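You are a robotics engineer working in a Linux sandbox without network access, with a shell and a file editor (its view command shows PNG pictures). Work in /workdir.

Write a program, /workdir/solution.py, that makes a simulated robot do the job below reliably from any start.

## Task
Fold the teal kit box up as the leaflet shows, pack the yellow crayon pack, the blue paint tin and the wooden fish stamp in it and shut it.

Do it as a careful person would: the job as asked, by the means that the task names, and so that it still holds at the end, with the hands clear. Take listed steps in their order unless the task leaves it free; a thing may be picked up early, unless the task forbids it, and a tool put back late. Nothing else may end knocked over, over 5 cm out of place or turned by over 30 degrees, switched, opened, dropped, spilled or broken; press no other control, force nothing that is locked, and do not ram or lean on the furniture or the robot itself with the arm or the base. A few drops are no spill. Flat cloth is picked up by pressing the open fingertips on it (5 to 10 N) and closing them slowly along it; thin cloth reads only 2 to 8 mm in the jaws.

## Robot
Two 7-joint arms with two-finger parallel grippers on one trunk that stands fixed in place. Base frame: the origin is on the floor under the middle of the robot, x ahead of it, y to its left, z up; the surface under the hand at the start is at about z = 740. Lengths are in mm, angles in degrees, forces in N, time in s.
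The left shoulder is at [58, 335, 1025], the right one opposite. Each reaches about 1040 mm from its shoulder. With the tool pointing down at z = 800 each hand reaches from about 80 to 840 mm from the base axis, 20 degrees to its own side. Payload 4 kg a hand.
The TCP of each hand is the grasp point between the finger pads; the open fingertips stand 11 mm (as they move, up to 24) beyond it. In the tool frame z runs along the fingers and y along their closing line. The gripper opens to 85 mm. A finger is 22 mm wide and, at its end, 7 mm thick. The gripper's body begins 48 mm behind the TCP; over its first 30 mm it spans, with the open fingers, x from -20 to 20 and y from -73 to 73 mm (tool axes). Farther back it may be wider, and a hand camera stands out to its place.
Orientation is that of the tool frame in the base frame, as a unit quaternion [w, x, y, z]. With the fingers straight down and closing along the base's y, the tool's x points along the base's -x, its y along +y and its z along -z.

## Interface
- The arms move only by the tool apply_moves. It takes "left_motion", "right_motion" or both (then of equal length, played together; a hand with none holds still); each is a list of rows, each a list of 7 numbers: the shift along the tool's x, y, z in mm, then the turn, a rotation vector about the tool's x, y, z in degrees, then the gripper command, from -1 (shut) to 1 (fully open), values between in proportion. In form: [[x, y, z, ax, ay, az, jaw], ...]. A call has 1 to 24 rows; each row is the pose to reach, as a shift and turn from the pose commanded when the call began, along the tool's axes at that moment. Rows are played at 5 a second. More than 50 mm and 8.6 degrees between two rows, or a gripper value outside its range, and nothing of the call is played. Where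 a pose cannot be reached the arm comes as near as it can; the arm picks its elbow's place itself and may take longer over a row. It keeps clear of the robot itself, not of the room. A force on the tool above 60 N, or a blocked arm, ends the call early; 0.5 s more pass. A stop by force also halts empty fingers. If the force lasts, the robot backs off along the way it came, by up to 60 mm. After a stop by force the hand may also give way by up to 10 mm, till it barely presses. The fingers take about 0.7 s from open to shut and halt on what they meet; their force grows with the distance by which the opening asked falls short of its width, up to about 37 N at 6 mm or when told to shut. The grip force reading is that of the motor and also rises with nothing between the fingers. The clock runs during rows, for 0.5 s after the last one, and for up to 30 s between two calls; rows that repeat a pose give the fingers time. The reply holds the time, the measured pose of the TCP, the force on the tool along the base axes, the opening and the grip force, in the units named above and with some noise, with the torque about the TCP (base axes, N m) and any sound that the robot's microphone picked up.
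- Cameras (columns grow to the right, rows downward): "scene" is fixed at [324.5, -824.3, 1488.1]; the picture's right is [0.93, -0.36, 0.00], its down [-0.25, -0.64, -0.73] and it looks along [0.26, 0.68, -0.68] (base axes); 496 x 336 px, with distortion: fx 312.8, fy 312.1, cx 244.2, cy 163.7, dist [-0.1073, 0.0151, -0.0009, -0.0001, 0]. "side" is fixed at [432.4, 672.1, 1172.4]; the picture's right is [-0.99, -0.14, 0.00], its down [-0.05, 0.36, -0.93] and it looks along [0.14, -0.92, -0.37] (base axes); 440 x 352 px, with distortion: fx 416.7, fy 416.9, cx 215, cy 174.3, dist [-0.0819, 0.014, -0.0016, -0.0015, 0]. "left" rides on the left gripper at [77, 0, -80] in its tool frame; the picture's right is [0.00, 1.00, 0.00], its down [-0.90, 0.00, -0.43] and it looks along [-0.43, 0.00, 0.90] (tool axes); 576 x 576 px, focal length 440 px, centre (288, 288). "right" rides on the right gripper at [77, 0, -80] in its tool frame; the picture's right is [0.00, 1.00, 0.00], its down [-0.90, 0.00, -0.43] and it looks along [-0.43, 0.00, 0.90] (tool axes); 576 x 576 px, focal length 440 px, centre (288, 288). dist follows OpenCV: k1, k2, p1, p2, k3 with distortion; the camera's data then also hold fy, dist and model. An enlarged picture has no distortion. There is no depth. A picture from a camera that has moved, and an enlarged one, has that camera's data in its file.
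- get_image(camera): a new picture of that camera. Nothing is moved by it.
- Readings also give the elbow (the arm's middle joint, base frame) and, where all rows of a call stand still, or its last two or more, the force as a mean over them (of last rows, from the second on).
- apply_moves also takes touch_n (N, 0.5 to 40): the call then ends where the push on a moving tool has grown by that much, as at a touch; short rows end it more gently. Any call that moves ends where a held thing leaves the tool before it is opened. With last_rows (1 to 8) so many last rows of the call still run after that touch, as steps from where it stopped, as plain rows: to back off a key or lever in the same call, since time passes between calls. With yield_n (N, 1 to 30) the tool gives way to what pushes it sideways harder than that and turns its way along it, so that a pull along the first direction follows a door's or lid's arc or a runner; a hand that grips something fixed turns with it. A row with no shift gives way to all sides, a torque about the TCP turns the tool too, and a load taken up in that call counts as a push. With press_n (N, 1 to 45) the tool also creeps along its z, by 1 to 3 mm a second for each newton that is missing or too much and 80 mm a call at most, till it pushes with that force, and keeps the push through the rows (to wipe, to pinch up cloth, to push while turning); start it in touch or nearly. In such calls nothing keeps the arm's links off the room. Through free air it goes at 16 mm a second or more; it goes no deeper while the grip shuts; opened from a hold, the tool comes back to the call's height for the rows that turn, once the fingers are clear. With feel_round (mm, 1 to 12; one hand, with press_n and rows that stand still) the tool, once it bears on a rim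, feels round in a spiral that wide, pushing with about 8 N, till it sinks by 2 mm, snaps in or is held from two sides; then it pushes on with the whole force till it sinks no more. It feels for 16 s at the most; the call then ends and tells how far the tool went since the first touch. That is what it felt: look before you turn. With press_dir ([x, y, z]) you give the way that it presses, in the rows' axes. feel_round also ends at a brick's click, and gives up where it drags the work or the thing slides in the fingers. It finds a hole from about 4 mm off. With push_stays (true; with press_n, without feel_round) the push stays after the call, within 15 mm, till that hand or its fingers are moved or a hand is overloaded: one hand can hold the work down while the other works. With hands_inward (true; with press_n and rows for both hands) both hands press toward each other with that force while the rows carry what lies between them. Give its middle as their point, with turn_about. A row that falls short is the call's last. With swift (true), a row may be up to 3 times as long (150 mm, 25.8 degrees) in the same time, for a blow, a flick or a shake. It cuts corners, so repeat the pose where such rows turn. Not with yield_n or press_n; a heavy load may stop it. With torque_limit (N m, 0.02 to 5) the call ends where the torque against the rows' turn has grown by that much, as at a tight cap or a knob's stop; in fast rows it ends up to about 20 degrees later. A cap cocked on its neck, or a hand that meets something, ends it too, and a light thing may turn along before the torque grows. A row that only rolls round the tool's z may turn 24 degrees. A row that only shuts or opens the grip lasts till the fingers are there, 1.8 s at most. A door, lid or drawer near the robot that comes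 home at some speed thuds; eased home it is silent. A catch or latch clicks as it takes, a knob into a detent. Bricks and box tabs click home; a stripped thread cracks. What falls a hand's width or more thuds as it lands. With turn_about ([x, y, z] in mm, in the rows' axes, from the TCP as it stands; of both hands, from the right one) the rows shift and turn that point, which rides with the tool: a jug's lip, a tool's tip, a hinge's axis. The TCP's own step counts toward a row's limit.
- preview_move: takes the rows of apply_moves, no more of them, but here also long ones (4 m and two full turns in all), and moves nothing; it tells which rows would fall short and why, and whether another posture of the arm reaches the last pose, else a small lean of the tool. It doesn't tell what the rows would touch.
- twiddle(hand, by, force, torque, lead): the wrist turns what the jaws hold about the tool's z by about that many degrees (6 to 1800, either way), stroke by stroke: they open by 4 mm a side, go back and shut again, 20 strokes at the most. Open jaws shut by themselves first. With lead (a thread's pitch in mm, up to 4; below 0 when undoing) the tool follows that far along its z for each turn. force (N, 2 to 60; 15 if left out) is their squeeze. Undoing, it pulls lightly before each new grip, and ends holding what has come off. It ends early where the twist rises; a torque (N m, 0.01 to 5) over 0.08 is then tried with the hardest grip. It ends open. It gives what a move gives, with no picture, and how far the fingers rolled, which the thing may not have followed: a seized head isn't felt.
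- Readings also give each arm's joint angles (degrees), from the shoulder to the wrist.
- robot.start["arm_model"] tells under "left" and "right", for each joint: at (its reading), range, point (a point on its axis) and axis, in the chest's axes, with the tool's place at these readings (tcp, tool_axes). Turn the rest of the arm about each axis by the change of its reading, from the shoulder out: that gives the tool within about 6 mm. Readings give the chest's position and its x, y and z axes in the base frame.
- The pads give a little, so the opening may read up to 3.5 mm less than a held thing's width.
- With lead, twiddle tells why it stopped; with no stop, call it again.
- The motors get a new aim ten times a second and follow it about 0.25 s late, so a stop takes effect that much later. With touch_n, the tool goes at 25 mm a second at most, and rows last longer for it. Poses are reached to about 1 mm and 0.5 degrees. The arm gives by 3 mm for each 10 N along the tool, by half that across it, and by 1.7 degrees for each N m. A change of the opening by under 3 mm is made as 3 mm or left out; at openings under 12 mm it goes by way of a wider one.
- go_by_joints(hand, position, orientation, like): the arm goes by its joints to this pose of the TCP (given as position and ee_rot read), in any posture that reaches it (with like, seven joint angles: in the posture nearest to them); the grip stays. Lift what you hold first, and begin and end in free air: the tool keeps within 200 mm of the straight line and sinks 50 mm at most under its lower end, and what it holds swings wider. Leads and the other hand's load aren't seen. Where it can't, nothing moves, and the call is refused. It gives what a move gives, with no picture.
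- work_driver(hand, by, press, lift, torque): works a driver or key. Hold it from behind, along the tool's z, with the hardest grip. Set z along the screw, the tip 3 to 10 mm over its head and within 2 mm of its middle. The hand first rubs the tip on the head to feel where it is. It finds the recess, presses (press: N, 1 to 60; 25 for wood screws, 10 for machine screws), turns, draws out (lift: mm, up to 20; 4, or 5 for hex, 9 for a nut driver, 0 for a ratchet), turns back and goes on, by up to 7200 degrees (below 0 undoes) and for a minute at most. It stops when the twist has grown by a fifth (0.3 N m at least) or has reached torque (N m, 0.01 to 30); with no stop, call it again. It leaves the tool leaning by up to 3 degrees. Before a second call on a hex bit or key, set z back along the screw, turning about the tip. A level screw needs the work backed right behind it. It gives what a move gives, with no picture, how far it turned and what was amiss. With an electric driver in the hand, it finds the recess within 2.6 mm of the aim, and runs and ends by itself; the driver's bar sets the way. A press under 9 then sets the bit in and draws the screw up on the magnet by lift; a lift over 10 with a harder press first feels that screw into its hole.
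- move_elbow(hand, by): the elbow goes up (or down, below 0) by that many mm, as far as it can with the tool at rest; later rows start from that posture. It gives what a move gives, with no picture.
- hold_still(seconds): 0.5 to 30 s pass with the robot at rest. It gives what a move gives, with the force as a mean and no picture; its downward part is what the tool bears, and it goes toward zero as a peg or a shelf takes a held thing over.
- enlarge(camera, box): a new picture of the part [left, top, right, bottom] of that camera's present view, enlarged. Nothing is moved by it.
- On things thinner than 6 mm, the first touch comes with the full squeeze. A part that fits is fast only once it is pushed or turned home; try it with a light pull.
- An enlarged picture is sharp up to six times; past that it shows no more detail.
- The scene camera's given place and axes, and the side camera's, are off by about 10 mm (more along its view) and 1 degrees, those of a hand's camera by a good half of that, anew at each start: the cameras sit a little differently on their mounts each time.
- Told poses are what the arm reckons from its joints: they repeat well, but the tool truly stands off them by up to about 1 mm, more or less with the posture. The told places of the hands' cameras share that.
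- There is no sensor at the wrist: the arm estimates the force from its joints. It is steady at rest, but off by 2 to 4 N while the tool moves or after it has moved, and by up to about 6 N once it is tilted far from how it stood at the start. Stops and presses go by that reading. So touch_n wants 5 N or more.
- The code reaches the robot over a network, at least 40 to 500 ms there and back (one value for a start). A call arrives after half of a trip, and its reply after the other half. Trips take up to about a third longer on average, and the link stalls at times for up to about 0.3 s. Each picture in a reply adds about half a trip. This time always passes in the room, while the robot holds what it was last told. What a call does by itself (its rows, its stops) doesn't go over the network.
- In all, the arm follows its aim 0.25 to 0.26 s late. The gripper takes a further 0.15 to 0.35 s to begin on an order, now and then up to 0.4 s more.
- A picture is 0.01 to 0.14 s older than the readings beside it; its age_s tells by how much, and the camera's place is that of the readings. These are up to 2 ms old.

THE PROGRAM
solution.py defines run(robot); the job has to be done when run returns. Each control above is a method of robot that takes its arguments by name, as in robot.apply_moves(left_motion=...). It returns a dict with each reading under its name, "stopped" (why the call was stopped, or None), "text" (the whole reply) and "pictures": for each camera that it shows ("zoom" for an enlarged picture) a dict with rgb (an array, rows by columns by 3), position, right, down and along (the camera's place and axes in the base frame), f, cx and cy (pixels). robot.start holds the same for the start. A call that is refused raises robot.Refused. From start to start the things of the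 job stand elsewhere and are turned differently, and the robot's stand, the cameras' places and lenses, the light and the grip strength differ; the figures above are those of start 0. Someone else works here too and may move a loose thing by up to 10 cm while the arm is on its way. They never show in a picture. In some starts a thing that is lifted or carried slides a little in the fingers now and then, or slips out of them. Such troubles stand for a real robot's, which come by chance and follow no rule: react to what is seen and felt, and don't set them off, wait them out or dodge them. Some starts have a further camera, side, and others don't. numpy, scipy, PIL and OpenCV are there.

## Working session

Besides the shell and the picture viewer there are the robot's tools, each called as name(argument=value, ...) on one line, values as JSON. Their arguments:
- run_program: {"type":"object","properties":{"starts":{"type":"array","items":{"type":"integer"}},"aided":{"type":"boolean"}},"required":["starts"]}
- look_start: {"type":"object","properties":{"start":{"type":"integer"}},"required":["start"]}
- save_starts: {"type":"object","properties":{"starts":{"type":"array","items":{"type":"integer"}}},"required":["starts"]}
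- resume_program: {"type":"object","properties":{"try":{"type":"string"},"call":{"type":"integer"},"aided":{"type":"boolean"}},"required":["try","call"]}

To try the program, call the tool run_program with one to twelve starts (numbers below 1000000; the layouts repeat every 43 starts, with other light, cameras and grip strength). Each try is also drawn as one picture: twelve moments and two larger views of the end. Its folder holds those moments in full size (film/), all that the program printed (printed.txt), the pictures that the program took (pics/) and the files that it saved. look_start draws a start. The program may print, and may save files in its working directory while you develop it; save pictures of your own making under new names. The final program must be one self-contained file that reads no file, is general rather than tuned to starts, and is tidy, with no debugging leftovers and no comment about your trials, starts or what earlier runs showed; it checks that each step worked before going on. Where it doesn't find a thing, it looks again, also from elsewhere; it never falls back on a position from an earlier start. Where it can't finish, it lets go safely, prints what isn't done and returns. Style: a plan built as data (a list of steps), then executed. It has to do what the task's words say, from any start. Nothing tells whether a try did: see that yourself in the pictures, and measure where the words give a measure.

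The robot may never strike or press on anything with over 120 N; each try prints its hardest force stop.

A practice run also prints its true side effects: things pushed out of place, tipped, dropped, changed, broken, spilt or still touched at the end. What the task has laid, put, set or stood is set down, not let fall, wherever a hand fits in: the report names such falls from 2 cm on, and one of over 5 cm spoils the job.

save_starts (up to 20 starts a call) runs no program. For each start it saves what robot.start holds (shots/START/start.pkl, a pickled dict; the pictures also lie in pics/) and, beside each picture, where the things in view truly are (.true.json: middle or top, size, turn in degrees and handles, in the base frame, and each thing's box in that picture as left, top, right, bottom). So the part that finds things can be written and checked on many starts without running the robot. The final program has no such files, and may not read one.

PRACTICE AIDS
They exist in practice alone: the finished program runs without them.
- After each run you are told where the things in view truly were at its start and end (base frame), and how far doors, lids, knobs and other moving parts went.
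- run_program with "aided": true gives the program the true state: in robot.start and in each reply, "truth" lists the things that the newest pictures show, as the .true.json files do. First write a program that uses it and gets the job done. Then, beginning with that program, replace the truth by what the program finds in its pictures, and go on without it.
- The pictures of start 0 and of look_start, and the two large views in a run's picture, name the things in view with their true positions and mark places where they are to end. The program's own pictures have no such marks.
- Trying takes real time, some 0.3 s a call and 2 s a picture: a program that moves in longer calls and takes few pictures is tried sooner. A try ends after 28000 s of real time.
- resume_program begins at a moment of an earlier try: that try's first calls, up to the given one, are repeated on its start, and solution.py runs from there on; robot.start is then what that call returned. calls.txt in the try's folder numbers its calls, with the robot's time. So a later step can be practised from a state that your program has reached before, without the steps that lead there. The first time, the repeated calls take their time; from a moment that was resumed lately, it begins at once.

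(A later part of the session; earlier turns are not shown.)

```bash
cd /workdir; sed -n 420,700p dev/src/e_job.py
```

```text
    job.arms.move({RIGHT: [on_wing(wall, 0) for wall in np.linspace(6, 90, 15)]})
    job.arms.wait(4)
    job.arms.move({RIGHT: [on_wing(wall, 0) for wall in np.linspace(84, 42, 8)]})
    job.arms.grip(RIGHT, 30)
    job.arms.move({RIGHT: [on_wing(42, 30, 100)]})


LID_STATES = [{"back wall": wall, "lid": lid} for wall, lid in (
    (88, 92), (88, 75), (80, 55), (70, 30), (55, 10), (40, -5), (30, -10), (20, -10), (10, -5), (0, 0))]


def back_raised(job):
    job.look(LID_STATES)
    return job.angles["back wall"] > 8


# ---------------------------------------------------------------- packing

BOARD = 8.0
CARRY = 76.0
SQUARE = np.array([vec(x, y) / 10 for x in range(-10, 11) for y in range(-10, 11)])


def seek(job, good):
    """Look for a thing with the left camera, from several places."""
    for x, y in ((20, 280), (120, 330), (-60, 230), (0, 100), (0, 430)):
        job.stand({LEFT: lookout(x, y, 240, lean())})
        place = find_good(job.view(LEFT), good, BOARD + good.size[2], job.frame.to_base(vec(x + 60, y)), 280)
        if place:
            return place
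    raise Trouble("it is not to be seen")


def grasp_frame(good, place):
    """The frame in which the hand, unturned, has its fingers on the sides by which the thing is gripped."""
    return place._replace(yaw=wrap(place.yaw + 90 * (1 - good.across), -10, 180))


def obstacles(job, good, place):
    """The size and place of what a finger may meet round a thing: the other goods and the walls of the box."""
    found = [(other.size[:2], find_good(job.views[LEFT], other, BOARD + other.size[2], place, 125))
             for other in GOODS.values() if other is not good]
    walls = [((36, 200), Frame(*job.frame.to_base(92 * turn(Z, yaw) @ X)[:2], job.frame.yaw + yaw))
             for yaw in (0, 90, 180, 270)]
    return [(size, frame) for size, frame in found + walls if frame]


def way_out(good, grasp, others, room):
    """The least shift in the grasp frame that leaves so much room for each finger, short enough to stay on the board."""
    length, width = good.size[1 - good.across] / 2, good.size[good.across] / 2
    needed = np.vstack([SQUARE * (14, width + room, 0), SQUARE * (length - 3, width - 3, 0)])

    def overlap(shift):
        points = grasp.to_base(needed + shift)
        return sum((np.abs(frame.from_base(points)[:, :2]) * 2 < size).all(axis=1).sum() for size, frame in others)

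    return min(sorted(SQUARE * (length - 5, width - 5, 0), key=np.linalg.norm), key=overlap)


def draw_clear(job, good, grasp, axes):
    """If there is no room for a finger beside a thing, draw it away by its top. Tells whether that was needed."""
    others = obstacles(job, good, grasp)
    if not way_out(good, grasp, others, 19).any():
        return False
    shift = max((way_out(good, grasp, others, room) for room in (19, 22, 25)), key=np.linalg.norm)
    finger, top = fingertip(axes), BOARD + good.size[2]
    job.descend(LEFT, finger, (top + 6) * Z, CARRY, grasp)
    job.arms.move({LEFT: [job.at(LEFT, finger, (top - 14) * Z, grasp)]}, 2, touch=6)
    job.arms.shift(LEFT, grasp.axes @ (shift * (1 + 2 / np.linalg.norm(shift))) - 3 * Z, 3, rest=1)
    job.arms.shift(LEFT, 60 * Z, 10)
    return True


def pick(job, good, axes):
    """Take a thing up with the left hand; returns the frame of the place where it was gripped."""
    arms, width = job.arms, good.size[good.across]
    finger = fingertip(axes, width + 18)
    place = seek(job, good)
    for _ in range(6):
        grasp = grasp_frame(good, place)
        arms.move({LEFT: [job.at(LEFT, finger, 110 * Z, grasp)._replace(gap=OPEN)]})
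        seen = find_good(job.view(LEFT), good, BOARD + good.size[2], place, 130)
        settled = seen and math.dist(seen[:2], place[:2]) < 10
        place = seen or seek(job, good)
        if settled and not draw_clear(job, good, grasp_frame(good, place), axes):
            break
    grasp = grasp_frame(good, place)
    job.descend(LEFT, finger, (BOARD + 8) * Z, CARRY, grasp)
    arms.move({LEFT: [job.at(LEFT, finger, -4 * Z, grasp)]}, 2, touch=6)
    arms.shift(LEFT, 6.5 * Z)
    if abs(arms.grip(LEFT, 0) - width + 1.5) > 4:
        arms.grip(LEFT, finger.gap)
        raise Trouble("the fingers did not shut on its sides")
    return grasp


def carry(job, good, axes, target):
    """Lift the held thing over the walls, take it to the target frame, set it down there and let go."""
    arms, width = job.arms, good.size[good.across]
    finger = fingertip(axes, width)._replace(gap=0)
    arms.shift(LEFT, (CARRY - job.tip(LEFT, finger)[2]) * Z, 15)
    arms.move({LEFT: [job.at(LEFT, finger, CARRY * Z, target)]}, 20)
    if arms.measured(LEFT).gap < width - 6:
        raise Trouble("it slipped out of the fingers")
    seen = find_good(job.view(LEFT), good, CARRY - 2 + good.size[2], target, 45) or target
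    off_middle = target.from_base(vec(*seen[:2]))[0]
    x = -off_middle if abs(off_middle) > 12 else 0
    job.descend(LEFT, finger, vec(x, 0, 20), CARRY, target)
    arms.move({LEFT: [job.at(LEFT, finger, vec(x, 0, -3), target)]}, 2, touch=6)
    arms.grip(LEFT, width + 10)
    arms.shift(LEFT, 80 * Z, 15)


def pack(job, name):
    good = GOODS[name]
    job.stand({RIGHT: BEHIND})
    middle = job.frame.to_base(vec(*good.slot[:2]))
    target = Frame(*middle[:2], job.frame.yaw)
    axes = target.axes.T @ job.at(LEFT, fingertip(lean()), 6 * Z, target).axes
    origin = pick(job, good, axes)
    try:
        carry(job, good, axes, target)
    except Trouble:
        if job.arms.grip(LEFT, 0) > good.size[good.across] - 6:
            carry(job, good, axes, origin)
        raise
    job.set_down.add(name)


def inside(job, good):
    place = find_good(job.views[RIGHT], good, CARD + good.size[2], job.frame, 90)
    if not place:
        return False
    corners = [place.to_base(vec(sx * good.size[0], sy * good.size[1]) / 2) for sx in (-1, 1) for sy in (-1, 1)]
    return np.abs(job.frame.from_base(corners)[:, :2] - (0, -3)).max() < 92


def packed(job, name):
    job.look()
    return name in job.set_down and inside(job, GOODS[name])


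# ---------------------------------------------------------------- shutting

def shut(job):
    """Push the lid over against the left hand, steer its flap in behind the front wall and press it home."""
    arms = job.arms

    def behind_lid(wall, lid, along):
        finger = fingertip(lean(np.interp(wall + lid, (100, 180), (-45, -20)), -25), y=5, back=0.8)
        return job.at(RIGHT, finger, on_lid(wall, lid, along, -CARD / 2))

    def on_flap(lid, push):
        return job.at(LEFT, fingertip(lean(55)), on_lid(90, lid, LID + 5.5 - push, 24))

    job.stand({RIGHT: BEHIND})
    stop, pusher = fingertip(lean(50)), fingertip(lean(-45, -25), y=5, back=0.8)
    job.descend(LEFT, stop, vec(0, 118, 30))
    job.trace(LEFT, stop, [vec(0, 105, 30)], 5)
    job.trace(RIGHT, pusher, [vec(0, -400, 200)])
    job.descend(RIGHT, pusher, vec(0, -390, 20))
    job.trace(RIGHT, pusher, [vec(0, -345, 14)], 10)
    stages = np.array([(4, 0, 162), (25, 0, 162), (45, 5, 160), (55, 10, 140), (66, 20, 110), (72, 30, 110),
                       (79, 45, 115), (85, 60, 120), (90, 64, 120)])
    way = [behind_lid(*(a + (b - a) * k)) for a, b in zip(stages, stages[1:]) for k in (0, 1 / 3, 2 / 3, 1)]
    if arms.move({RIGHT: way}, 10, touch=22):
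        raise Trouble("a wing of the lid is caught")
    job.trace(LEFT, stop, [vec(0, 120, 40), vec(0, 120, 110)])
    arms.move({LEFT: [on_flap(64, -8)]})
    arms.move({LEFT: [on_flap(64, 7), STAY]}, 4)
    arms.move({LEFT: [on_flap(lid, 7) for lid in range(66, 81, 2)] + [STAY],
               RIGHT: [behind_lid(90, lid, 125) for lid in range(66, 81, 2)] + [STAY]})
    arms.shift(LEFT, job.frame.axes @ vec(0, 30, 10))
    arms.shift(LEFT, job.frame.axes @ vec(0, 70, 70))
    arms.move({RIGHT: [behind_lid(90, lid, 135) for lid in (85, 92)] + [STAY] * 2}, 3)
    for _ in range(3):
        arms.wait(30)
    arms.shift(RIGHT, 25 * Z, 3)


def lid_angle(view, frame):
    """The lid's angle by the white front edge of its label, as seen from ahead; 0 if that does not show."""
    def whiteness(lid, along):
        line = on_lid(90, lid, along, -CARD / 2) + np.arange(-70, 71, 5)[:, None] * X
        return np.percentile(view.read(view.rgb, view.project(frame.to_base(line))).min(axis=1), 25) + 20

    steps = {lid: whiteness(lid, LID - 4) / whiteness(lid, LID + 4) for lid in np.arange(60, 95, 0.5)}
    clear = [lid for lid, step in steps.items() if step > max(2, 0.8 * max(steps.values()))]
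    return np.median(clear) if clear else 0


def is_shut(job):
    job.clear()
    job.arms.wait(10)
    job.look(LID_STATES, [{"flap": angle} for angle in (88, 0)])
    wall, lid, flap = (job.angles[name] for name in ("back wall", "lid", "flap"))
    return wall + lid > 140 and flap > 0 and lid_angle(job.views[LEFT], job.frame) > 85


# ---------------------------------------------------------------- the plan

Step = namedtuple("Step", "title action check arguments", defaults=((),))
PLAN = [
    Step("find the blank", survey, surveyed),
    Step("fold the near side up", fold, stand_up, (["near side"], ((25, 22), 30, 30))),
    Step("slide the blank within reach", slide, slid, (246, -110)),
    Step("fold the far side up", fold, stand_up, (["far side"], ((-15, 24), 33, 30))),
    Step("turn the back ears in", tuck_ears, tucked, (["far back ear", "near back ear"], RIGHT)),
    Step("turn the front ears in", tuck_ears, tucked, (["far front ear", "near front ear"], LEFT)),
    Step("roll the front wall in and lock its tabs", lock_front, front_locked),
    Step("slide the lid within reach", slide, slid, (138, -100)),
    Step("fold the lid's wings and flap up", fold, stand_up, (["far wing", "near wing", "flap"], ((0, -200), 32, 37))),
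    Step("raise the back wall", raise_back, back_raised),
    *(Step(f"pack the {name}", pack, packed, (name,)) for name in GOODS),
    Step("shut the lid", shut, is_shut),
]
TRIES = 5


def carry_out(job, step):
    """Do a step until its check passes; tells whether it did."""
    for _ in range(TRIES):
        try:
            step.action(job, *step.arguments)
        except (Trouble, job.robot.Refused) as trouble:
            print(f"{step.title}: {trouble}")
        try:
            if step.check(job, *step.arguments):
                return True
        except (Trouble, job.robot.Refused) as trouble:
            print(f"{step.title}, checking: {trouble}")
    return False


def run(robot):
    job = Job(robot)
    for index, step in enumerate(PLAN):
        if not carry_out(job, step):
            job.clear()
            print("Not done: " + "; ".join(rest.title for rest in PLAN[index:]) + ".")
            return
    print("The box is folded, packed and shut.")
```

```bash
cd /workdir; cat dev/src/c_goods.py dev/src/d_arms.py; cat dev/x2.py dev/x3.py dev/tail.py dev/rep.sh
```

```text
# ---------------------------------------------------------------- finding the goods

def is_yellow(red, green, blue):
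    return (green > 2.1 * blue + 10) & (red < 1.4 * green) & (red > 0.9 * green)


def is_blue(red, green, blue):
    return (blue > 1.5 * red + 10) & (blue > 1.35 * green)


def is_fish(red, green, blue):
    """The red of the fish's stripes and fins, but not the dots on the paint tin."""
    on_tin = cv2.blur(is_blue(red, green, blue).astype(np.float32), (13, 13)) > 0.15
    return (red > 1.65 * green) & (red > 1.9 * blue) & (red > 60) & ~on_tin


def is_foreign(red, green, blue):
    """Neither the grey table nor the teal card."""
    return (red > 1.3 * blue + 8) | is_blue(red, green, blue)


# size; its colour, with the window in which that is sought and the share that it must fill there;
# the side that is gripped across (0: its length, 1: its width); its place in the box
Good = namedtuple("Good", "size colour window share across slot")
GOODS = {
    "crayon pack": Good((95, 48, 18), is_yellow, 56, 0.35, 1, Frame(-29, 25, 0)),
    "paint tin": Good((100, 52, 19), is_blue, 60, 0.35, 1, Frame(0, -50, 0)),
    "fish stamp": Good((60, 44, 20), is_fish, 30, 0.1, 0, Frame(52, 24, 90)),
}


def outline_score(view, size, top, poses):
    """How well a block's top shows at this height for each (x, y, yaw, % of its size): clear rim, even margin."""
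    c, s = np.cos(np.radians(poses[:, 2]))[:, None, None], np.sin(np.radians(poses[:, 2]))[:, None, None]
    out = np.array([(1, 0), (0, 1), (-1, 0), (0, -1)])[:, None, :]
    half = np.array(size[:2]) / 2
    rim = (out + np.linspace(-0.75, 0.75, 7)[None, :, None] * out[..., ::-1]) * half

    def points(offset):
        u, v = np.moveaxis(rim * poses[:, 3, None, None, None] / 100 + offset * out, -1, 0)
        x, y = poses[:, 0, None, None] + c * u - s * v, poses[:, 1, None, None] + s * u + c * v
        return np.stack([x, y, np.full_like(x, TABLE + top)], axis=-1)

    def contrast(here, there, floor):
        step = view.read(view.rgb, view.project(here)) - view.read(view.rgb, view.project(there))
        return np.log(floor + np.linalg.norm(step, axis=-1)).mean(axis=(1, 2))

    inner, outer = points(-1.6), points(1.6)
    shown_side = (((view.pose()[0] - inner) * (outer - inner)).sum(axis=-1, keepdims=True) > 0) * size[2] * Z
    return (0.4 * contrast(inner, outer, 4) + 0.6 * contrast(inner - shown_side, outer - shown_side, 4)
            - contrast(inner[:, :, 1:], inner[:, :, :-1], 6))


def spot_good(view, good, top, near, radius):
    """The place within radius of near (x, y) where the thing's colour is densest, or None."""
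    cell = 2.0
    span = np.arange(-radius - 40, radius + 41, cell)
    rgb = np.moveaxis(view.from_above(view.rgb, near[0] + span, near[1] + span, top), 2, 0)
    mask = good.colour(*rgb).astype(np.float32)
    density = cv2.blur(mask, (round(good.window / cell),) * 2) * (np.hypot(span[:, None], span) <= radius)
    if density.max() < good.share:
        return None
    i, j = np.unravel_index(density.argmax(), density.shape)
    mask *= np.hypot(span[:, None] - span[i], span - span[j]) < 1.2 * good.window
    return np.array(near[:2]) + (mask.sum(axis=1) @ span, mask.sum(axis=0) @ span) / mask.sum()


def find_good(view, good, top, near, radius):
    """Where the thing lies, with the yaw of its long side, or None."""
    spot = spot_good(view, good, top, near, radius)
    if spot is None:
        return None
    shifts = np.arange(-20, 20.1, 2.0)
    grid = np.meshgrid(spot[0] + shifts, spot[1] + shifts, np.arange(0, 180, 4.0), (95.0, 100.0, 105.0))
    grid = np.stack(grid, axis=-1).reshape(-1, 4)
    fits = [minimize(lambda q: -outline_score(view, good.size, top, q[None])[0], start, method="Nelder-Mead",
                     options={"initial_simplex": start + np.vstack([np.zeros(4), 1.5 * np.eye(4)]),
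                              "xatol": 0.2, "fatol": 0.01})
            for start in grid[np.argsort(-outline_score(view, good.size, top, grid))[:4]]]
    best = min(fits, key=lambda fit: fit.fun)
    return Frame(*best.x[:3]) if -best.fun > 0.9 and abs(best.x[3] - 100) < 10 else None


# ---------------------------------------------------------------- moving the arms

SHOULDERS = {LEFT: vec(58, 335, 1025), RIGHT: vec(58, -335, 1025)}
ARM = 715.0     # the farthest that a wrist is sent from its shoulder
HAND = 307.0    # from the wrist to the TCP
OPEN = 85.0
MOST_STRAIN = 31.0      # an arm that lags much farther behind its aim counts as blocked
ELBOW_OUT = [-27, 25, -58, 85, 21, 84, 148]     # joint angles of either arm

# A TCP pose with an opening; what is None stays as it is.
Aim = namedtuple("Aim", "place axes gap", defaults=(None, None, None))
STAY = Aim()
# How a hand is used: its axes in the box frame, the point of it that does the work, its opening.
Finger = namedtuple("Finger", "axes point gap")


def lean(to_y=0.0, yaw=0.0):
    """Tool axes: fingers down and camera toward the robot, then turned by yaw, then the wrist leant toward +Y."""
    return turn(X, -to_y) @ turn(Z, yaw) @ np.diag([-1.0, 1.0, -1.0])


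def fingertip(axes, gap=0.0, x=0.0, y=0.0, back=0.0):
    """Work with a point at the ends of the fingers, which draw back as they open."""
    length = 23.8 - 0.94 * (56.9 - math.sqrt(57.15 ** 2 - (gap / 2 - 4.9) ** 2))
    return Finger(axes, vec(x, y, length - back), gap)


def reaching(hand, point, axes, tool_point):
    """The axes, leant toward the robot as far as is needed to bring the tool's point there."""
    for tilt in range(30):
        leant = turn(Y, -tilt) @ axes
        if np.linalg.norm(point - leant @ (tool_point + HAND * Z) - SHOULDERS[hand]) < ARM:
            break
    return leant


class Arms:
    """Plays ways, which are lists of aims, and remembers what each hand was last told."""

    def __init__(self, robot):
        self.robot, self.reading = robot, robot.start
        self.aim = {hand: self.measured(hand) for hand in SHOULDERS}
        self.clicks = 0

    def measured(self, hand):
        w, *xyz = self.reading[f"{hand}_ee_rot"]
        return Aim(np.array(self.reading[f"{hand}_position"], float), Rotation.from_quat([*xyz, w]).as_matrix(),
                   min(self.reading[f"{hand}_finger_gap"], OPEN))

    def force(self, hand):
        return np.array(self.reading[f"{hand}_force"], float)

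    def catch_up(self, hand):
        self.aim[hand] = self.measured(hand)._replace(gap=self.aim[hand].gap)

    def spaced(self, hand, way, stride):
        last, aims = self.aim[hand], []
        for aim in way:
            aim = Aim(*(old if new is None else new for old, new in zip(last, aim)))
            shift, spin = aim.place - last.place, rotation_vector(last.axes.T @ aim.axes)
            count = math.ceil(max(1, np.linalg.norm(shift) / stride, np.linalg.norm(spin) / 7.5))
            aims += [Aim(last.place + shift * k, last.axes @ turn(spin, k), aim.gap)
                     for k in np.linspace(0, 1, count + 1)[1:]]
            last = aim
        return aims

    def row(self, hand, aim):
        place, axes, _ = self.aim[hand]
        return np.concatenate([(aim.place - place) @ axes, rotation_vector(axes.T @ aim.axes),
                               [2 * aim.gap / OPEN - 1]]).tolist()

    def move(self, ways, stride=40.0, touch=None):
        """Play the hands' ways together, at most stride a row. Tells whether they ended at a touch."""
        aims = {hand: self.spaced(hand, way, stride) for hand, way in ways.items()}
        count = max(len(way) for way in aims.values())
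        for first in range(0, count, 24):
            part = {hand: (way + way[-1:] * count)[first:min(first + 24, count)] for hand, way in aims.items()}
            rows = {f"{hand}_motion": [self.row(hand, aim) for aim in way] for hand, way in part.items()}
            self.note(self.robot.apply_moves(**rows, **({"touch_n": touch} if touch else {})))
            self.aim.update({hand: way[-1] for hand, way in part.items()})
            stopped, text = self.reading["stopped"], self.reading["text"]
            if stopped or "out of reach" in text:
                for hand in ways:
                    self.catch_up(hand)
            if "out of reach" in text:
                raise OutOfReach("a hand cannot reach its place")
            if stopped and touch and "left the tool" not in text:
                return True
            if stopped:
                raise Trouble(f"the move was stopped: {stopped}")
        return False

    def approach(self, hand, way, stride=40.0):
        """Play a way through free air, as far as the arm can."""
        with suppress(OutOfReach):
            self.move({hand: way}, stride)
        self.catch_up(hand)

    def unfold(self, hand):
        """Take the posture that keeps the elbow away from the other arm and leaves the wrist free to turn."""
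        place = [460, math.copysign(260, SHOULDERS[hand][1]), 1080]
        self.note(self.robot.go_by_joints(hand=hand, position=place, orientation=[0, 0, 1, 0], like=ELBOW_OUT))
        self.catch_up(hand)

    def shift(self, hand, by, stride=40.0, rest=0):
        self.move({hand: [Aim(self.aim[hand].place + by)] + [STAY] * rest}, stride)

    def bear(self, hand, wanted):
        """Bring the force on a hand that stands on something nearer to the wanted one, by straining the arm."""
        excess, place = self.force(hand) - wanted, self.measured(hand).place
        strain = self.aim[hand].place - place + np.clip(0.6 * excess, -7, 7)
        aim = place + strain * min(1.0, MOST_STRAIN / np.linalg.norm(strain))
        if math.dist(aim, self.aim[hand].place) > 1.8:
            self.move({hand: [Aim(aim), STAY]}, 6)

    def grip(self, hand, gap):
        """Ask for an opening and return the one that the fingers come to."""
        self.move({hand: [Aim(gap=gap), STAY, STAY]})
        return self.measured(hand).gap

    def wait(self, seconds):
        self.note(self.robot.hold_still(seconds=seconds))

    def note(self, reading):
        self.reading = reading
        self.clicks += reading["text"].count("click")



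_carry0=carry; _drops={'crayon pack':FR[0],'paint tin':FR[1],'fish stamp':FR[2]}
def carry(job,good,axes,target):
    name=[k for k,v in GOODS.items() if v is good][0]
    if name in _drops:
        dx,dy=_drops.pop(name); arms=job.arms; width=good.size[good.across]
        finger=fingertip(axes,width)._replace(gap=0)
        arms.shift(LEFT,(CARRY-job.tip(LEFT,finger)[2])*Z,15)
        arms.move({LEFT:[job.at(LEFT,finger,vec(dx,dy,CARRY),job.frame._replace(yaw=job.frame.yaw))]},20)
        arms.grip(LEFT,85); arms.wait(1)
        t=[v for k,v in _spy.th.items() if name in k][0]; print('dropped',name,job.frame.from_base(t['centre']),t['yaw'],t.get('tilt'))
        raise Trouble('test drop')
    return _carry0(job,good,axes,target)

def run(robot):
    global _spy
    _spy=_Spy(robot); job=Job(_spy); _spy.job=job; _spy.fit=''
    survey(job); job.stand({RIGHT:BEHIND}); out=[]
    for rep in range(2):
      for name,good in GOODS.items():
        try:
            arms=job.arms; axes=lean()
            origin=pick(job,good,axes); width=good.size[good.across]; finger=fingertip(axes,width)._replace(gap=0)
            def rel():
                t=[v for k,v in _spy.th.items() if name in k][0]; p,R,g=arms.measured(LEFT)
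                return np.append((np.array(t['centre'])-p)@R,t.get('tilt',0))
            r0=rel()
            arms.shift(LEFT,(CARRY-job.tip(LEFT,finger)[2])*Z,15); r1=rel()
            arms.move({LEFT:[job.at(LEFT,finger,CARRY*Z,Frame(520,origin.y-330,0))]},20); r2=rel()
            arms.move({LEFT:[job.at(LEFT,finger,CARRY*Z,origin)]},20); r3=rel()
            if max(np.abs(r-r0).max() for r in (r1,r2,r3))>2.6: print(name,r1-r0,r2-r0,r3-r0)
            job.descend(LEFT,finger,20*Z,CARRY,origin)
            arms.move({LEFT:[job.at(LEFT,finger,-3*Z,origin)]},2,touch=6); arms.grip(LEFT,width+10); arms.shift(LEFT,80*Z,15)
        except Trouble as e:
            print(name,e); job.clear()


# ================= DEBUG TAIL
import pickle as _pk, glob as _glob, time as _time
np.set_printoptions(suppress=True, precision=1, linewidth=220)
_N={'right side':'nS','left side':'fS','right front ear':'nFE','left front ear':'fFE','right back ear':'nBE','left back ear':'fBE','front wall':'h0','wall top':'h1','inner wall':'h2','back wall':'BW','lid':'LID','right lid wing':'nW','left lid wing':'fW','lid flap':'FL'}
_M={'near side':'nS','far side':'fS','near front ear':'nFE','far front ear':'fFE','near back ear':'nBE','far back ear':'fBE','front wall':'h0','wall top':'h1','inner wall':'h2','back wall':'BW','lid':'LID','near wing':'nW','far wing':'fW','flap':'FL'}
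class _Spy:
    def __init__(s, robot): s.r=robot; s.n=0; s.th={}; s.shown={}; s.job=None; s.log=open('moves.txt','w'); s.eat(robot.start); s.t=robot.start['t']; s.pics=0
    def eat(s, r):
        t=r.get('truth') or []
        if isinstance(t,dict): t=t['things']
        s.th.update({e['name'].replace('teal kit box','').strip():e for e in t})
    def state(s, full=False):
        a={_N[k]:round(v.get('now',0)) for k,v in s.th.items() if k in _N}
        out=' '.join(f'{k}={v}' for k,v in a.items() if (abs(v)>1 if full else abs(v-s.shown.get(k,0))>1))
        if not full: s.shown.update({k:v for k,v in a.items() if abs(v-s.shown.get(k,0))>1})
        b=s.th.get(''); f=s.job and s.job.frame
        if b and f: out+=f" box{f.from_base([*b['centre'][:2],740])[:2]} {wrap(b['yaw']-f.yaw,-90,180):.1f}"+(f" tilt{b['tilt']}" if b.get('tilt') else '')
        return out
    def __getattr__(s, name):
        v=getattr(s.r,name)
        if name in('start','Refused'): return v
        def call(**kw):
            r=v(**kw); s.n+=1; s.eat(r); s.t=r.get('t',s.t)
            import sys
            fr=sys._getframe(1); chain=[]
            while fr and fr.f_code.co_name not in('carry_out','run'):
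                if fr.f_code.co_name not in('move','trace','shift','<listcomp>','counted','_look','_fit'): chain.append(f'{fr.f_code.co_name}:{fr.f_lineno}')
                fr=fr.f_back
            line=f"[{s.n}] {s.t:.0f} {'>'.join(chain[::-1])} "
            if name=='get_image': s.pics+=1; line+=f"pic {kw['camera']}"
            else:
                f=(s.job and s.job.frame) or ROOM
                for h in(LEFT,RIGHT):
                    if h+'_motion' in kw or name=='hold_still':
                        w,*q=r[h+'_ee_rot']; R=Rotation.from_quat([*q,w]).as_matrix(); g=r[h+'_finger_gap']
                        line+=f" {h[0]}:{f.from_base(r[h+'_position']+R@fingertip(R,min(g,85)).point)} F{np.array(r[h+'_force'])@f.axes} g{g:.0f}"
                line+=' '+s.state()
                extra=[l for l in r['text'].split('\n') if not l.startswith(('t:','left_','right_','chest','left joints','right joints','stops so far'))]
                if extra:
                    line+=f' TEXT{extra}'
                    if not any('as was asked' in l or l.startswith('heard: click') for l in extra) and name!='go_by_joints': print('   ',line[:260])
            s.log.write(line+'\n'); s.log.flush()
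            return r
        return call
_fit0=fit_box
def fit_box(views,frame,angles,creases=(),**kw):
    out=_fit0(views,frame,angles,creases,**kw)
    b=_spy.th.get(''); f=out[0]
    err=f"err{-f.from_base([*b['centre'][:2],740])[:2]} {-wrap(b['yaw']-f.yaw,-90,180):.1f}" if b else ''
    _spy.log.write(f"   fit {len(views)} share {out[2]:.2f} {np.array(f)} {err} "+' '.join(f'{_M[k]}={v:.0f}' for k,v in out[1].items())+(f' mounts {[v.mount for v in views[:2]]}' if kw.get('calibrate') else '')+'\n')
    _spy.fit=f"share {out[2]:.2f} {np.array(f)} {err} est: "+' '.join(f'{_M[k]}={v:.0f}' for k,v in out[1].items() if k in creases)
    return out
_find0=find_good
def find_good(view,good,top,near,radius):
    f=_find0(view,good,top,near,radius); name=[k for k,v in GOODS.items() if v is good][0]
    t=[v for k,v in _spy.th.items() if name in k]
    _spy.log.write(f"   find {name} {f and np.array(f)} "+(f"err {np.array([f.x-t[0]['centre'][0],f.y-t[0]['centre'][1],wrap(f.yaw-t[0]['yaw'],-90,180)])} z{t[0]['centre'][2]}" if f and t else '')+'\n')
    return f
def run(robot):
    global _spy
    _spy=_Spy(robot); job=Job(_spy); _spy.job=job; first=0; saved={}; _spy.fit=''
    key=lambda r:(r['t'],*r['left_position'],*r['right_position'])
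    if robot.start['t']>0:
        for f in sorted(_glob.glob('/workdir/runs/*/job.pkl'))[::-1]:
            try: d=_pk.load(open(f,'rb'))
            except Exception: continue
            k=key(robot.start); m=[q for q in d if abs(q[0]-k[0])<25 and np.abs(np.subtract(q[1:],k[1:])).max()<0.6]
            if m:
                first,st,th=d[min(m,key=lambda q:abs(q[0]-k[0]))]; _spy.th={**th,**_spy.th}
                for a,v in st.items(): setattr(job,a,Frame(*v) if a in('frame','berth') and v else v)
                first=[s.title for s in PLAN].index(first)+1
                job.arms.aim={h:a._replace(gap=OPEN) for h,a in job.arms.aim.items()}
                print('restored',f,first); break
        else: print('NOT RESTORED'); return
    for step in PLAN[first:]:
        n0=[0]; act=step.action
        def counted(*a): n0[0]+=1; _spy.log.write(f'== {step.title} #{n0[0]}\n'); return act(*a)
        ok=carry_out(job,step._replace(action=counted))
        line=f"[{_spy.n}] t={_spy.t:.0f} {step.title} x{n0[0]} {'ok' if ok else 'FAILED'} | {_spy.fit} | {_spy.state(True)}"
        open('steps.txt','a').write(line+'\n')
        if n0[0]>1 or not ok: print(line.split('|')[0])
        saved[key(job.arms.reading)]=(step.title,{a:(tuple(v) if isinstance(v,Frame) else v) for a,v in vars(job).items() if a not in('robot','arms','views')},dict(_spy.th))
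        _pk.dump(saved,open('job.pkl','wb'))
        if not ok or (STOP and STOP in step.title): job.clear(); return
    print('ALL DONE')
#!/bin/bash
cd /workdir
for d in runs/$1_start*; do echo "-- $d: $(cat $d/steps.txt | cut -d'|' -f1 | grep -v 'x1 ok' | tr '\n' ';') $(tail -1 $d/printed.txt | cut -c1-20) pries=$(grep -c 'raise_front.*butt:[0-9]*>descend:[0-9]*  l' $d/moves.txt)"; echo "   $(tail -1 $d/steps.txt | cut -d'|' -f3)"; done
```

```bash
cd /workdir; cat dev/src/a_model.py dev/src/b_vision.py
```

```text
"""Fold the teal kit box, pack the crayons, the paint tin and the fish stamp in it, and shut it.

Lengths are in mm, angles in degrees, forces in N. The box frame has its origin on the table under the
middle of the base panel; Y points to the front wall and X across the box, away from the robot.
The job is the list PLAN at the end: each step has an action and a check, and is tried again if it fails.
"""
import math
from collections import namedtuple
from contextlib import suppress

import cv2
import numpy as np
from scipy.ndimage import map_coordinates
from scipy.optimize import least_squares, minimize
from scipy.spatial.transform import Rotation

X, Y, Z = np.eye(3)
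LEFT, RIGHT = "left", "right"
TABLE = 740.0


class Trouble(Exception):
    """Something did not go as the step expects."""


class OutOfReach(Trouble):
    """A hand came only as near to its place as the arm can."""


# ---------------------------------------------------------------- geometry

def vec(x, y, z=0.0):
    return np.array([x, y, z], float)


def sin(angle):
    return math.sin(math.radians(angle))


def cos(angle):
    return math.cos(math.radians(angle))


def turn(axis, angle):
    return Rotation.from_rotvec(np.asarray(axis, float) * angle, degrees=True).as_matrix()


def rotation_vector(axes):
    return Rotation.from_matrix(axes).as_rotvec(degrees=True)


def wrap(angle, low, period):
    return (angle - low) % period + low


class Frame(namedtuple("Frame", "x y yaw")):
    """Where a thing lies on the table."""

    @property
    def axes(self):
        return turn(Z, self.yaw)

    def to_base(self, points):
        return np.asarray(points, float) @ self.axes.T + (self.x, self.y, TABLE)

    def from_base(self, points):
        return (np.asarray(points, float) - (self.x, self.y, TABLE)) @ self.axes


# ---------------------------------------------------------------- the card blank

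CARD = 3.0
WALL = 53.0
LID = 183.0
Panel = namedtuple("Panel", "parent hinge out outline")


def panel(parent, hinge, out, outline):
    """A panel of the flat blank: a point of its crease, the way it reaches from there, its corners."""
    return Panel(parent, vec(*hinge, CARD / 2), out, np.array([vec(x, y, CARD / 2) for x, y in outline]))


def mirrored(half):
    return half + [(-x, y) for x, y in reversed(half)]


def blank():
    panels = {
        "base": panel(None, (0, 0), X, mirrored([(91.5, -96.5), (91.5, 96.5)])),
        "front wall": panel("base", (0, 96.5), Y, mirrored([(93.5, 96.5), (93.5, 149.5)])),
        "wall top": panel("front wall", (0, 149.5), Y, mirrored([(89, 149.5), (89, 156.5)])),
        "inner wall": panel("wall top", (0, 156.5), Y, mirrored(
            [(89, 156.5), (86.5, 208.3), (68, 208.3), (66, 211), (36, 211), (34, 208.3)])),
        "back wall": panel("base", (0, -96.5), -Y, mirrored([(93.5, -96.5), (93.5, -149.5)])),
        "lid": panel("back wall", (0, -149.5), -Y, mirrored([(87, -149.5), (87, -332.5)])),
        "flap": panel("lid", (0, -332.5), -Y, mirrored([(82, -332.5), (70.5, -377.5)])),
    }
    side = [(91.5, -93.2), (145, -93.2), (145, 93.2), (91.5, 93.2)]
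    ear = [(94, 93.2), (143.2, 93.2), (143.2, 134), (133, 152.5), (94, 152.5)]
    wing = [(87, -156), (98, -158), (110, -166), (120, -177), (128, -191), (132.5, -205), (132.5, -308), (87, -325)]
    for where, sx in (("far", 1), ("near", -1)):
        panels[f"{where} side"] = panel("base", (91.5 * sx, 0), X * sx, [(x * sx, y) for x, y in side])
        panels[f"{where} wing"] = panel("lid", (87 * sx, -222), X * sx, [(x * sx, y) for x, y in wing])
        for end, sy in (("front", 1), ("back", -1)):
            panels[f"{where} {end} ear"] = panel(
                f"{where} side", (118 * sx, 93.2 * sy), Y * sy, [(x * sx, y * sy) for x, y in ear])
    return panels


PANELS = blank()


def folded(angles):
    """The turn and shift that take each flat panel to its place when the creases stand at these angles."""
    places = {"base": (np.eye(3), np.zeros(3))}
    for name, p in PANELS.items():
        if p.parent:
            axes, shift = places[p.parent]
            bend = turn(np.cross(p.out, Z), angles.get(name, 0.0))
            places[name] = axes @ bend, axes @ (p.hinge - bend @ p.hinge) + shift
    return places


def border(outline, spacing=7.0):
    """Points along an outline, each with a neighbour 1 mm further along it."""
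    points, ahead = [], []
    for a, b in zip(outline, np.roll(outline, -1, axis=0)):
        length = np.linalg.norm(b - a)
        count = int(length / spacing)
        for k in range(count):
            points.append(a + (b - a) * (k + 0.5) / count)
            ahead.append(points[-1] + (b - a) / length)
    return np.array(points), np.array(ahead)


BORDERS = {name: border(p.outline) for name, p in PANELS.items()}


# ---------------------------------------------------------------- pictures

MOUNT_DOUBT = np.array([5.0, 5.0, 5.0, 0.6, 0.6, 0.6])


def white_balanced(rgb):
    rgb = cv2.GaussianBlur(np.asarray(rgb, np.float32), (0, 0), 0.7)
    level = rgb.mean(axis=2)
    grey = (np.ptp(rgb, axis=2) < 0.25 * level) & (level > 50) & (level < 215)
    if grey.sum() < 500:
        return rgb
    return rgb / np.median(rgb[grey] / level[grey, None], axis=0).astype(np.float32)


class View:
    """A picture with its camera. The mount is the camera's shift and turn from where it is told to be."""

    def __init__(self, picture, camera, mount=np.zeros(6)):
        self.picture, self.camera, self.mount = picture, camera, mount
        self.rgb = white_balanced(picture["rgb"])
        red, green, blue = np.moveaxis(self.rgb, 2, 0)
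        self.tealness = green - red
        self.teal = (self.tealness > 0.2 * (green + red + 20)) & (green > 0.75 * blue)
        self.dark = (self.rgb.max(axis=2) < 45) & ~self.teal
        self.vote = np.where(self.teal, 1.0, np.where(self.dark, 0.0, -1.0))

    def pose(self):
        axes = np.column_stack([self.picture[k] for k in ("right", "down", "along")])
        return self.picture["position"] + axes @ self.mount[:3], axes @ turn(self.mount[3:], 1.0)

    def project(self, points):
        lens = self.picture
        place, axes = self.pose()
        local = (points - place) @ axes
        x, y = np.moveaxis(local[..., :2] / np.maximum(local[..., 2:], 1.0), -1, 0)
        if lens.get("dist") is not None:
            k1, k2, p1, p2, k3 = lens["dist"]
            r = np.minimum(x * x + y * y, 2.0)
            gain = 1 + k1 * r + k2 * r ** 2 + k3 * r ** 3
            x, y = (x * gain + 2 * p1 * x * y + p2 * (r + 2 * x * x),
                    y * gain + 2 * p2 * x * y + p1 * (r + 2 * y * y))
        return np.stack([lens["cx"] + lens["f"] * x, lens["cy"] + (lens.get("fy") or lens["f"]) * y], axis=-1)

    @staticmethod
    def read(image, pixels, outside=0.0):
        where = [pixels[..., 1], pixels[..., 0]]
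        if image.ndim == 3:
            return np.stack([map_coordinates(c, where, order=1, cval=outside) for c in np.moveaxis(image, 2, 0)], -1)
        return map_coordinates(image.astype(np.float32), where, order=1, cval=outside)

    def from_above(self, image, xs, ys, height):
        """The image as it falls on a level plane; rows follow xs and columns ys."""
        grid = np.stack(np.broadcast_arrays(xs[:, None], ys[None, :], TABLE + height), axis=-1)
        return self.read(image, self.project(grid))

    def onto_card(self, frame, places, name, points):
        """Points of a flat panel, taken to that face of the folded panel which the camera sees."""
        axes, shift = places[name]
        middle = axes @ PANELS[name].hinge + shift
        face = np.sign((frame.from_base(self.pose()[0]) - middle) @ axes[:, 2]) * CARD / 2
        return frame.to_base((points + Z * face) @ axes.T + shift)

    def silhouette(self, frame, angles):
        places = folded(angles)
        mask = np.zeros(self.teal.shape, np.uint8)
        for name, p in PANELS.items():
            corners = self.project(self.onto_card(frame, places, name, p.outline))
            cv2.fillPoly(mask, [np.clip(corners * 8, -4e4, 4e4).astype(np.int32)], 1, shift=3)
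        return cv2.morphologyEx(mask, cv2.MORPH_CLOSE, np.ones((5, 5), np.uint8))

    def label(self, frame, angles):
        """The pixels at the printed outer face of the lid, if that is turned to the camera."""
        places, mask = folded(angles), np.zeros(self.teal.shape, np.uint8)
        corners = self.onto_card(frame, places, "lid", PANELS["lid"].outline)
        if (self.pose()[0] - corners[0]) @ frame.axes @ places["lid"][0][:, 2] < 0:
            cv2.fillPoly(mask, [np.clip(self.project(corners), -4e3, 4e3).astype(np.int32)], 1)
        return cv2.dilate(mask, np.ones((13, 13), np.uint8))

    def agreement(self, frame, angles):
        return float((self.vote * self.silhouette(frame, angles)).sum())

    def edges(self, frame, angles, reach):
        """Where the card's rim shows within reach pixels of where it is expected.

        Returns (panel, flat points, normals, pixels found) for each panel, and how many points were sought.
        """
        places, mask, label = folded(angles), self.silhouette(frame, angles), self.label(frame, angles)
        steps = np.arange(-reach - 1.5, reach + 1.6, 0.5)
        found, sought = [], 0
        for name, (points, ahead) in BORDERS.items():
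            at = self.project(self.onto_card(frame, places, name, points))
            along = self.project(self.onto_card(frame, places, name, ahead)) - at
            normal = along[:, ::-1] * (1, -1) / (np.linalg.norm(along, axis=1, keepdims=True) + 1e-9)
            side = self.read(mask, at - 4 * normal, np.nan) - self.read(mask, at + 4 * normal, np.nan)
            rim = (np.abs(np.nan_to_num(side)) > 0.9) & (self.read(label, at) == 0)
            points, at, normal = points[rim], at[rim], normal[rim] * np.sign(side[rim, None])
            profile = self.read(self.tealness, at[:, None] + steps[:, None] * normal[:, None], np.nan)
            fall = np.nan_to_num(profile[:, :-6] - profile[:, 6:])
            weight = np.maximum(fall - 0.6 * fall.max(axis=1, keepdims=True, initial=0), 0)
            weight *= np.abs(np.arange(fall.shape[1]) - fall.argmax(axis=1)[:, None]) <= 5
            at = at + normal * (weight @ steps[3:-3] / (weight.sum(axis=1) + 1e-9))[:, None]
            inside, beyond = self.read(self.vote, at - 3.5 * normal), self.read(self.vote, at + 4.5 * normal)
            good = (inside > 0.5) & (beyond < -0.5) & (weight.sum(axis=1) > 0)
            sought += int((inside != 0).sum())
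            if good.any():
                found.append((name, points[good], normal[good], at[good]))
        return found, sought


# ---------------------------------------------------------------- finding the box

def search_box(views, angles, guess, shift, yaw_range):
    """The place within shift of the guess where the card's silhouette best covers the teal in the views."""
    cell = 5.0
    span = np.arange(-450, 451, cell)
    wide = np.arange(-450 - shift, 451 + shift, cell)
    seen = [v.from_above(v.vote, guess.x + wide, guess.y + wide, CARD) for v in views]
    best = (-np.inf, guess)
    for yaw in guess.yaw + np.arange(-yaw_range, yaw_range + 1, 3.0):
        frame, places, score = guess._replace(yaw=yaw), folded(angles), 0.0
        for view, votes in zip(views, seen):
            eye = view.pose()[0]
            shape = np.zeros((len(span),) * 2, np.uint8)
            for name, p in PANELS.items():
                corners = view.onto_card(frame, places, name, p.outline)
                drop = (eye[2] - TABLE - CARD) / np.maximum(eye[2] - corners[:, 2:], 30.0)
                cells = ((eye + (corners - eye) * drop)[:, :2] - (guess.x, guess.y) - span[0]) / cell
                cv2.fillPoly(shape, [np.round(cells[:, ::-1]).astype(np.int32)], 1)
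            pattern = 2.0 * shape - cv2.dilate(shape, np.ones((9, 9), np.uint8))
            pattern = pattern.astype(np.float32)
            evidence = np.where(votes > 0, votes, 0.3 * votes).astype(np.float32)
            score = score + cv2.matchTemplate(evidence, pattern, cv2.TM_CCORR)
        i, j = np.unravel_index(score.argmax(), score.shape)
        if score[i, j] > best[0]:
            best = score[i, j], Frame(guess.x - shift + i * cell, guess.y - shift + j * cell, yaw)
    return best[1]


def fit_box(views, frame, angles, creases=(), calibrate=False, reaches=(14, 8, 4, 3)):
    """Fit the box's place, the given creases and, if asked, the cameras' mounts to the rim of the card.

    Returns the place, the angles and the share of the expected rim that the views confirm.
    """
    cameras = sorted({v.camera for v in views}) if calibrate else []
    mounts = {v.camera: v.mount for v in views}
    start = np.concatenate([frame, [angles.get(c, 0.0) for c in creases], *[mounts[c] for c in cameras]])
    prior = np.concatenate([start[:3 + len(creases)], np.zeros(6 * len(cameras))])
    doubt = np.concatenate([[30, 30, 10], np.full(len(creases), 6.0), np.tile(MOUNT_DOUBT, len(cameras))])

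    def unpack(values):
        for view in views:
            if view.camera in cameras:
                view.mount = values[3 + len(creases):].reshape(-1, 6)[cameras.index(view.camera)]
        return Frame(*values[:3]), {**angles, **dict(zip(creases, values[3:]))}

    def misses(values, matches):
        place, bends = unpack(values)
        places = folded(bends)
        return np.concatenate([np.zeros(0)] + [
            ((view.project(view.onto_card(place, places, name, points)) - pixels) * normals).sum(axis=1)
            for view, (found, _) in zip(views, matches) for name, points, normals, pixels in found])

    def residuals(values, matches, scale):
        miss = misses(values, matches) / scale
        return np.concatenate([scale * np.sign(miss) * np.sqrt(np.log1p(miss ** 2)), (values - prior) / doubt])

    values = start
    for reach in reaches:
        matches = [v.edges(*unpack(values), reach) for v in views]
        values = least_squares(residuals, values, x_scale=doubt, max_nfev=8, args=(matches, reach / 4)).x
    confirmed = (np.abs(misses(values, matches)) < 2).sum()
    return (*unpack(values), confirmed / max(60, sum(sought for _, sought in matches)))


def likeliest(views, frame, angles, choices):
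    """Of several states of some creases, the one whose silhouette fits best; the earlier wins a near tie."""
    scores = np.array([sum(view.agreement(frame, {**angles, **choice}) for view in views) for choice in choices])
    return choices[int(np.argmax(scores > scores.max() - 40))]
```

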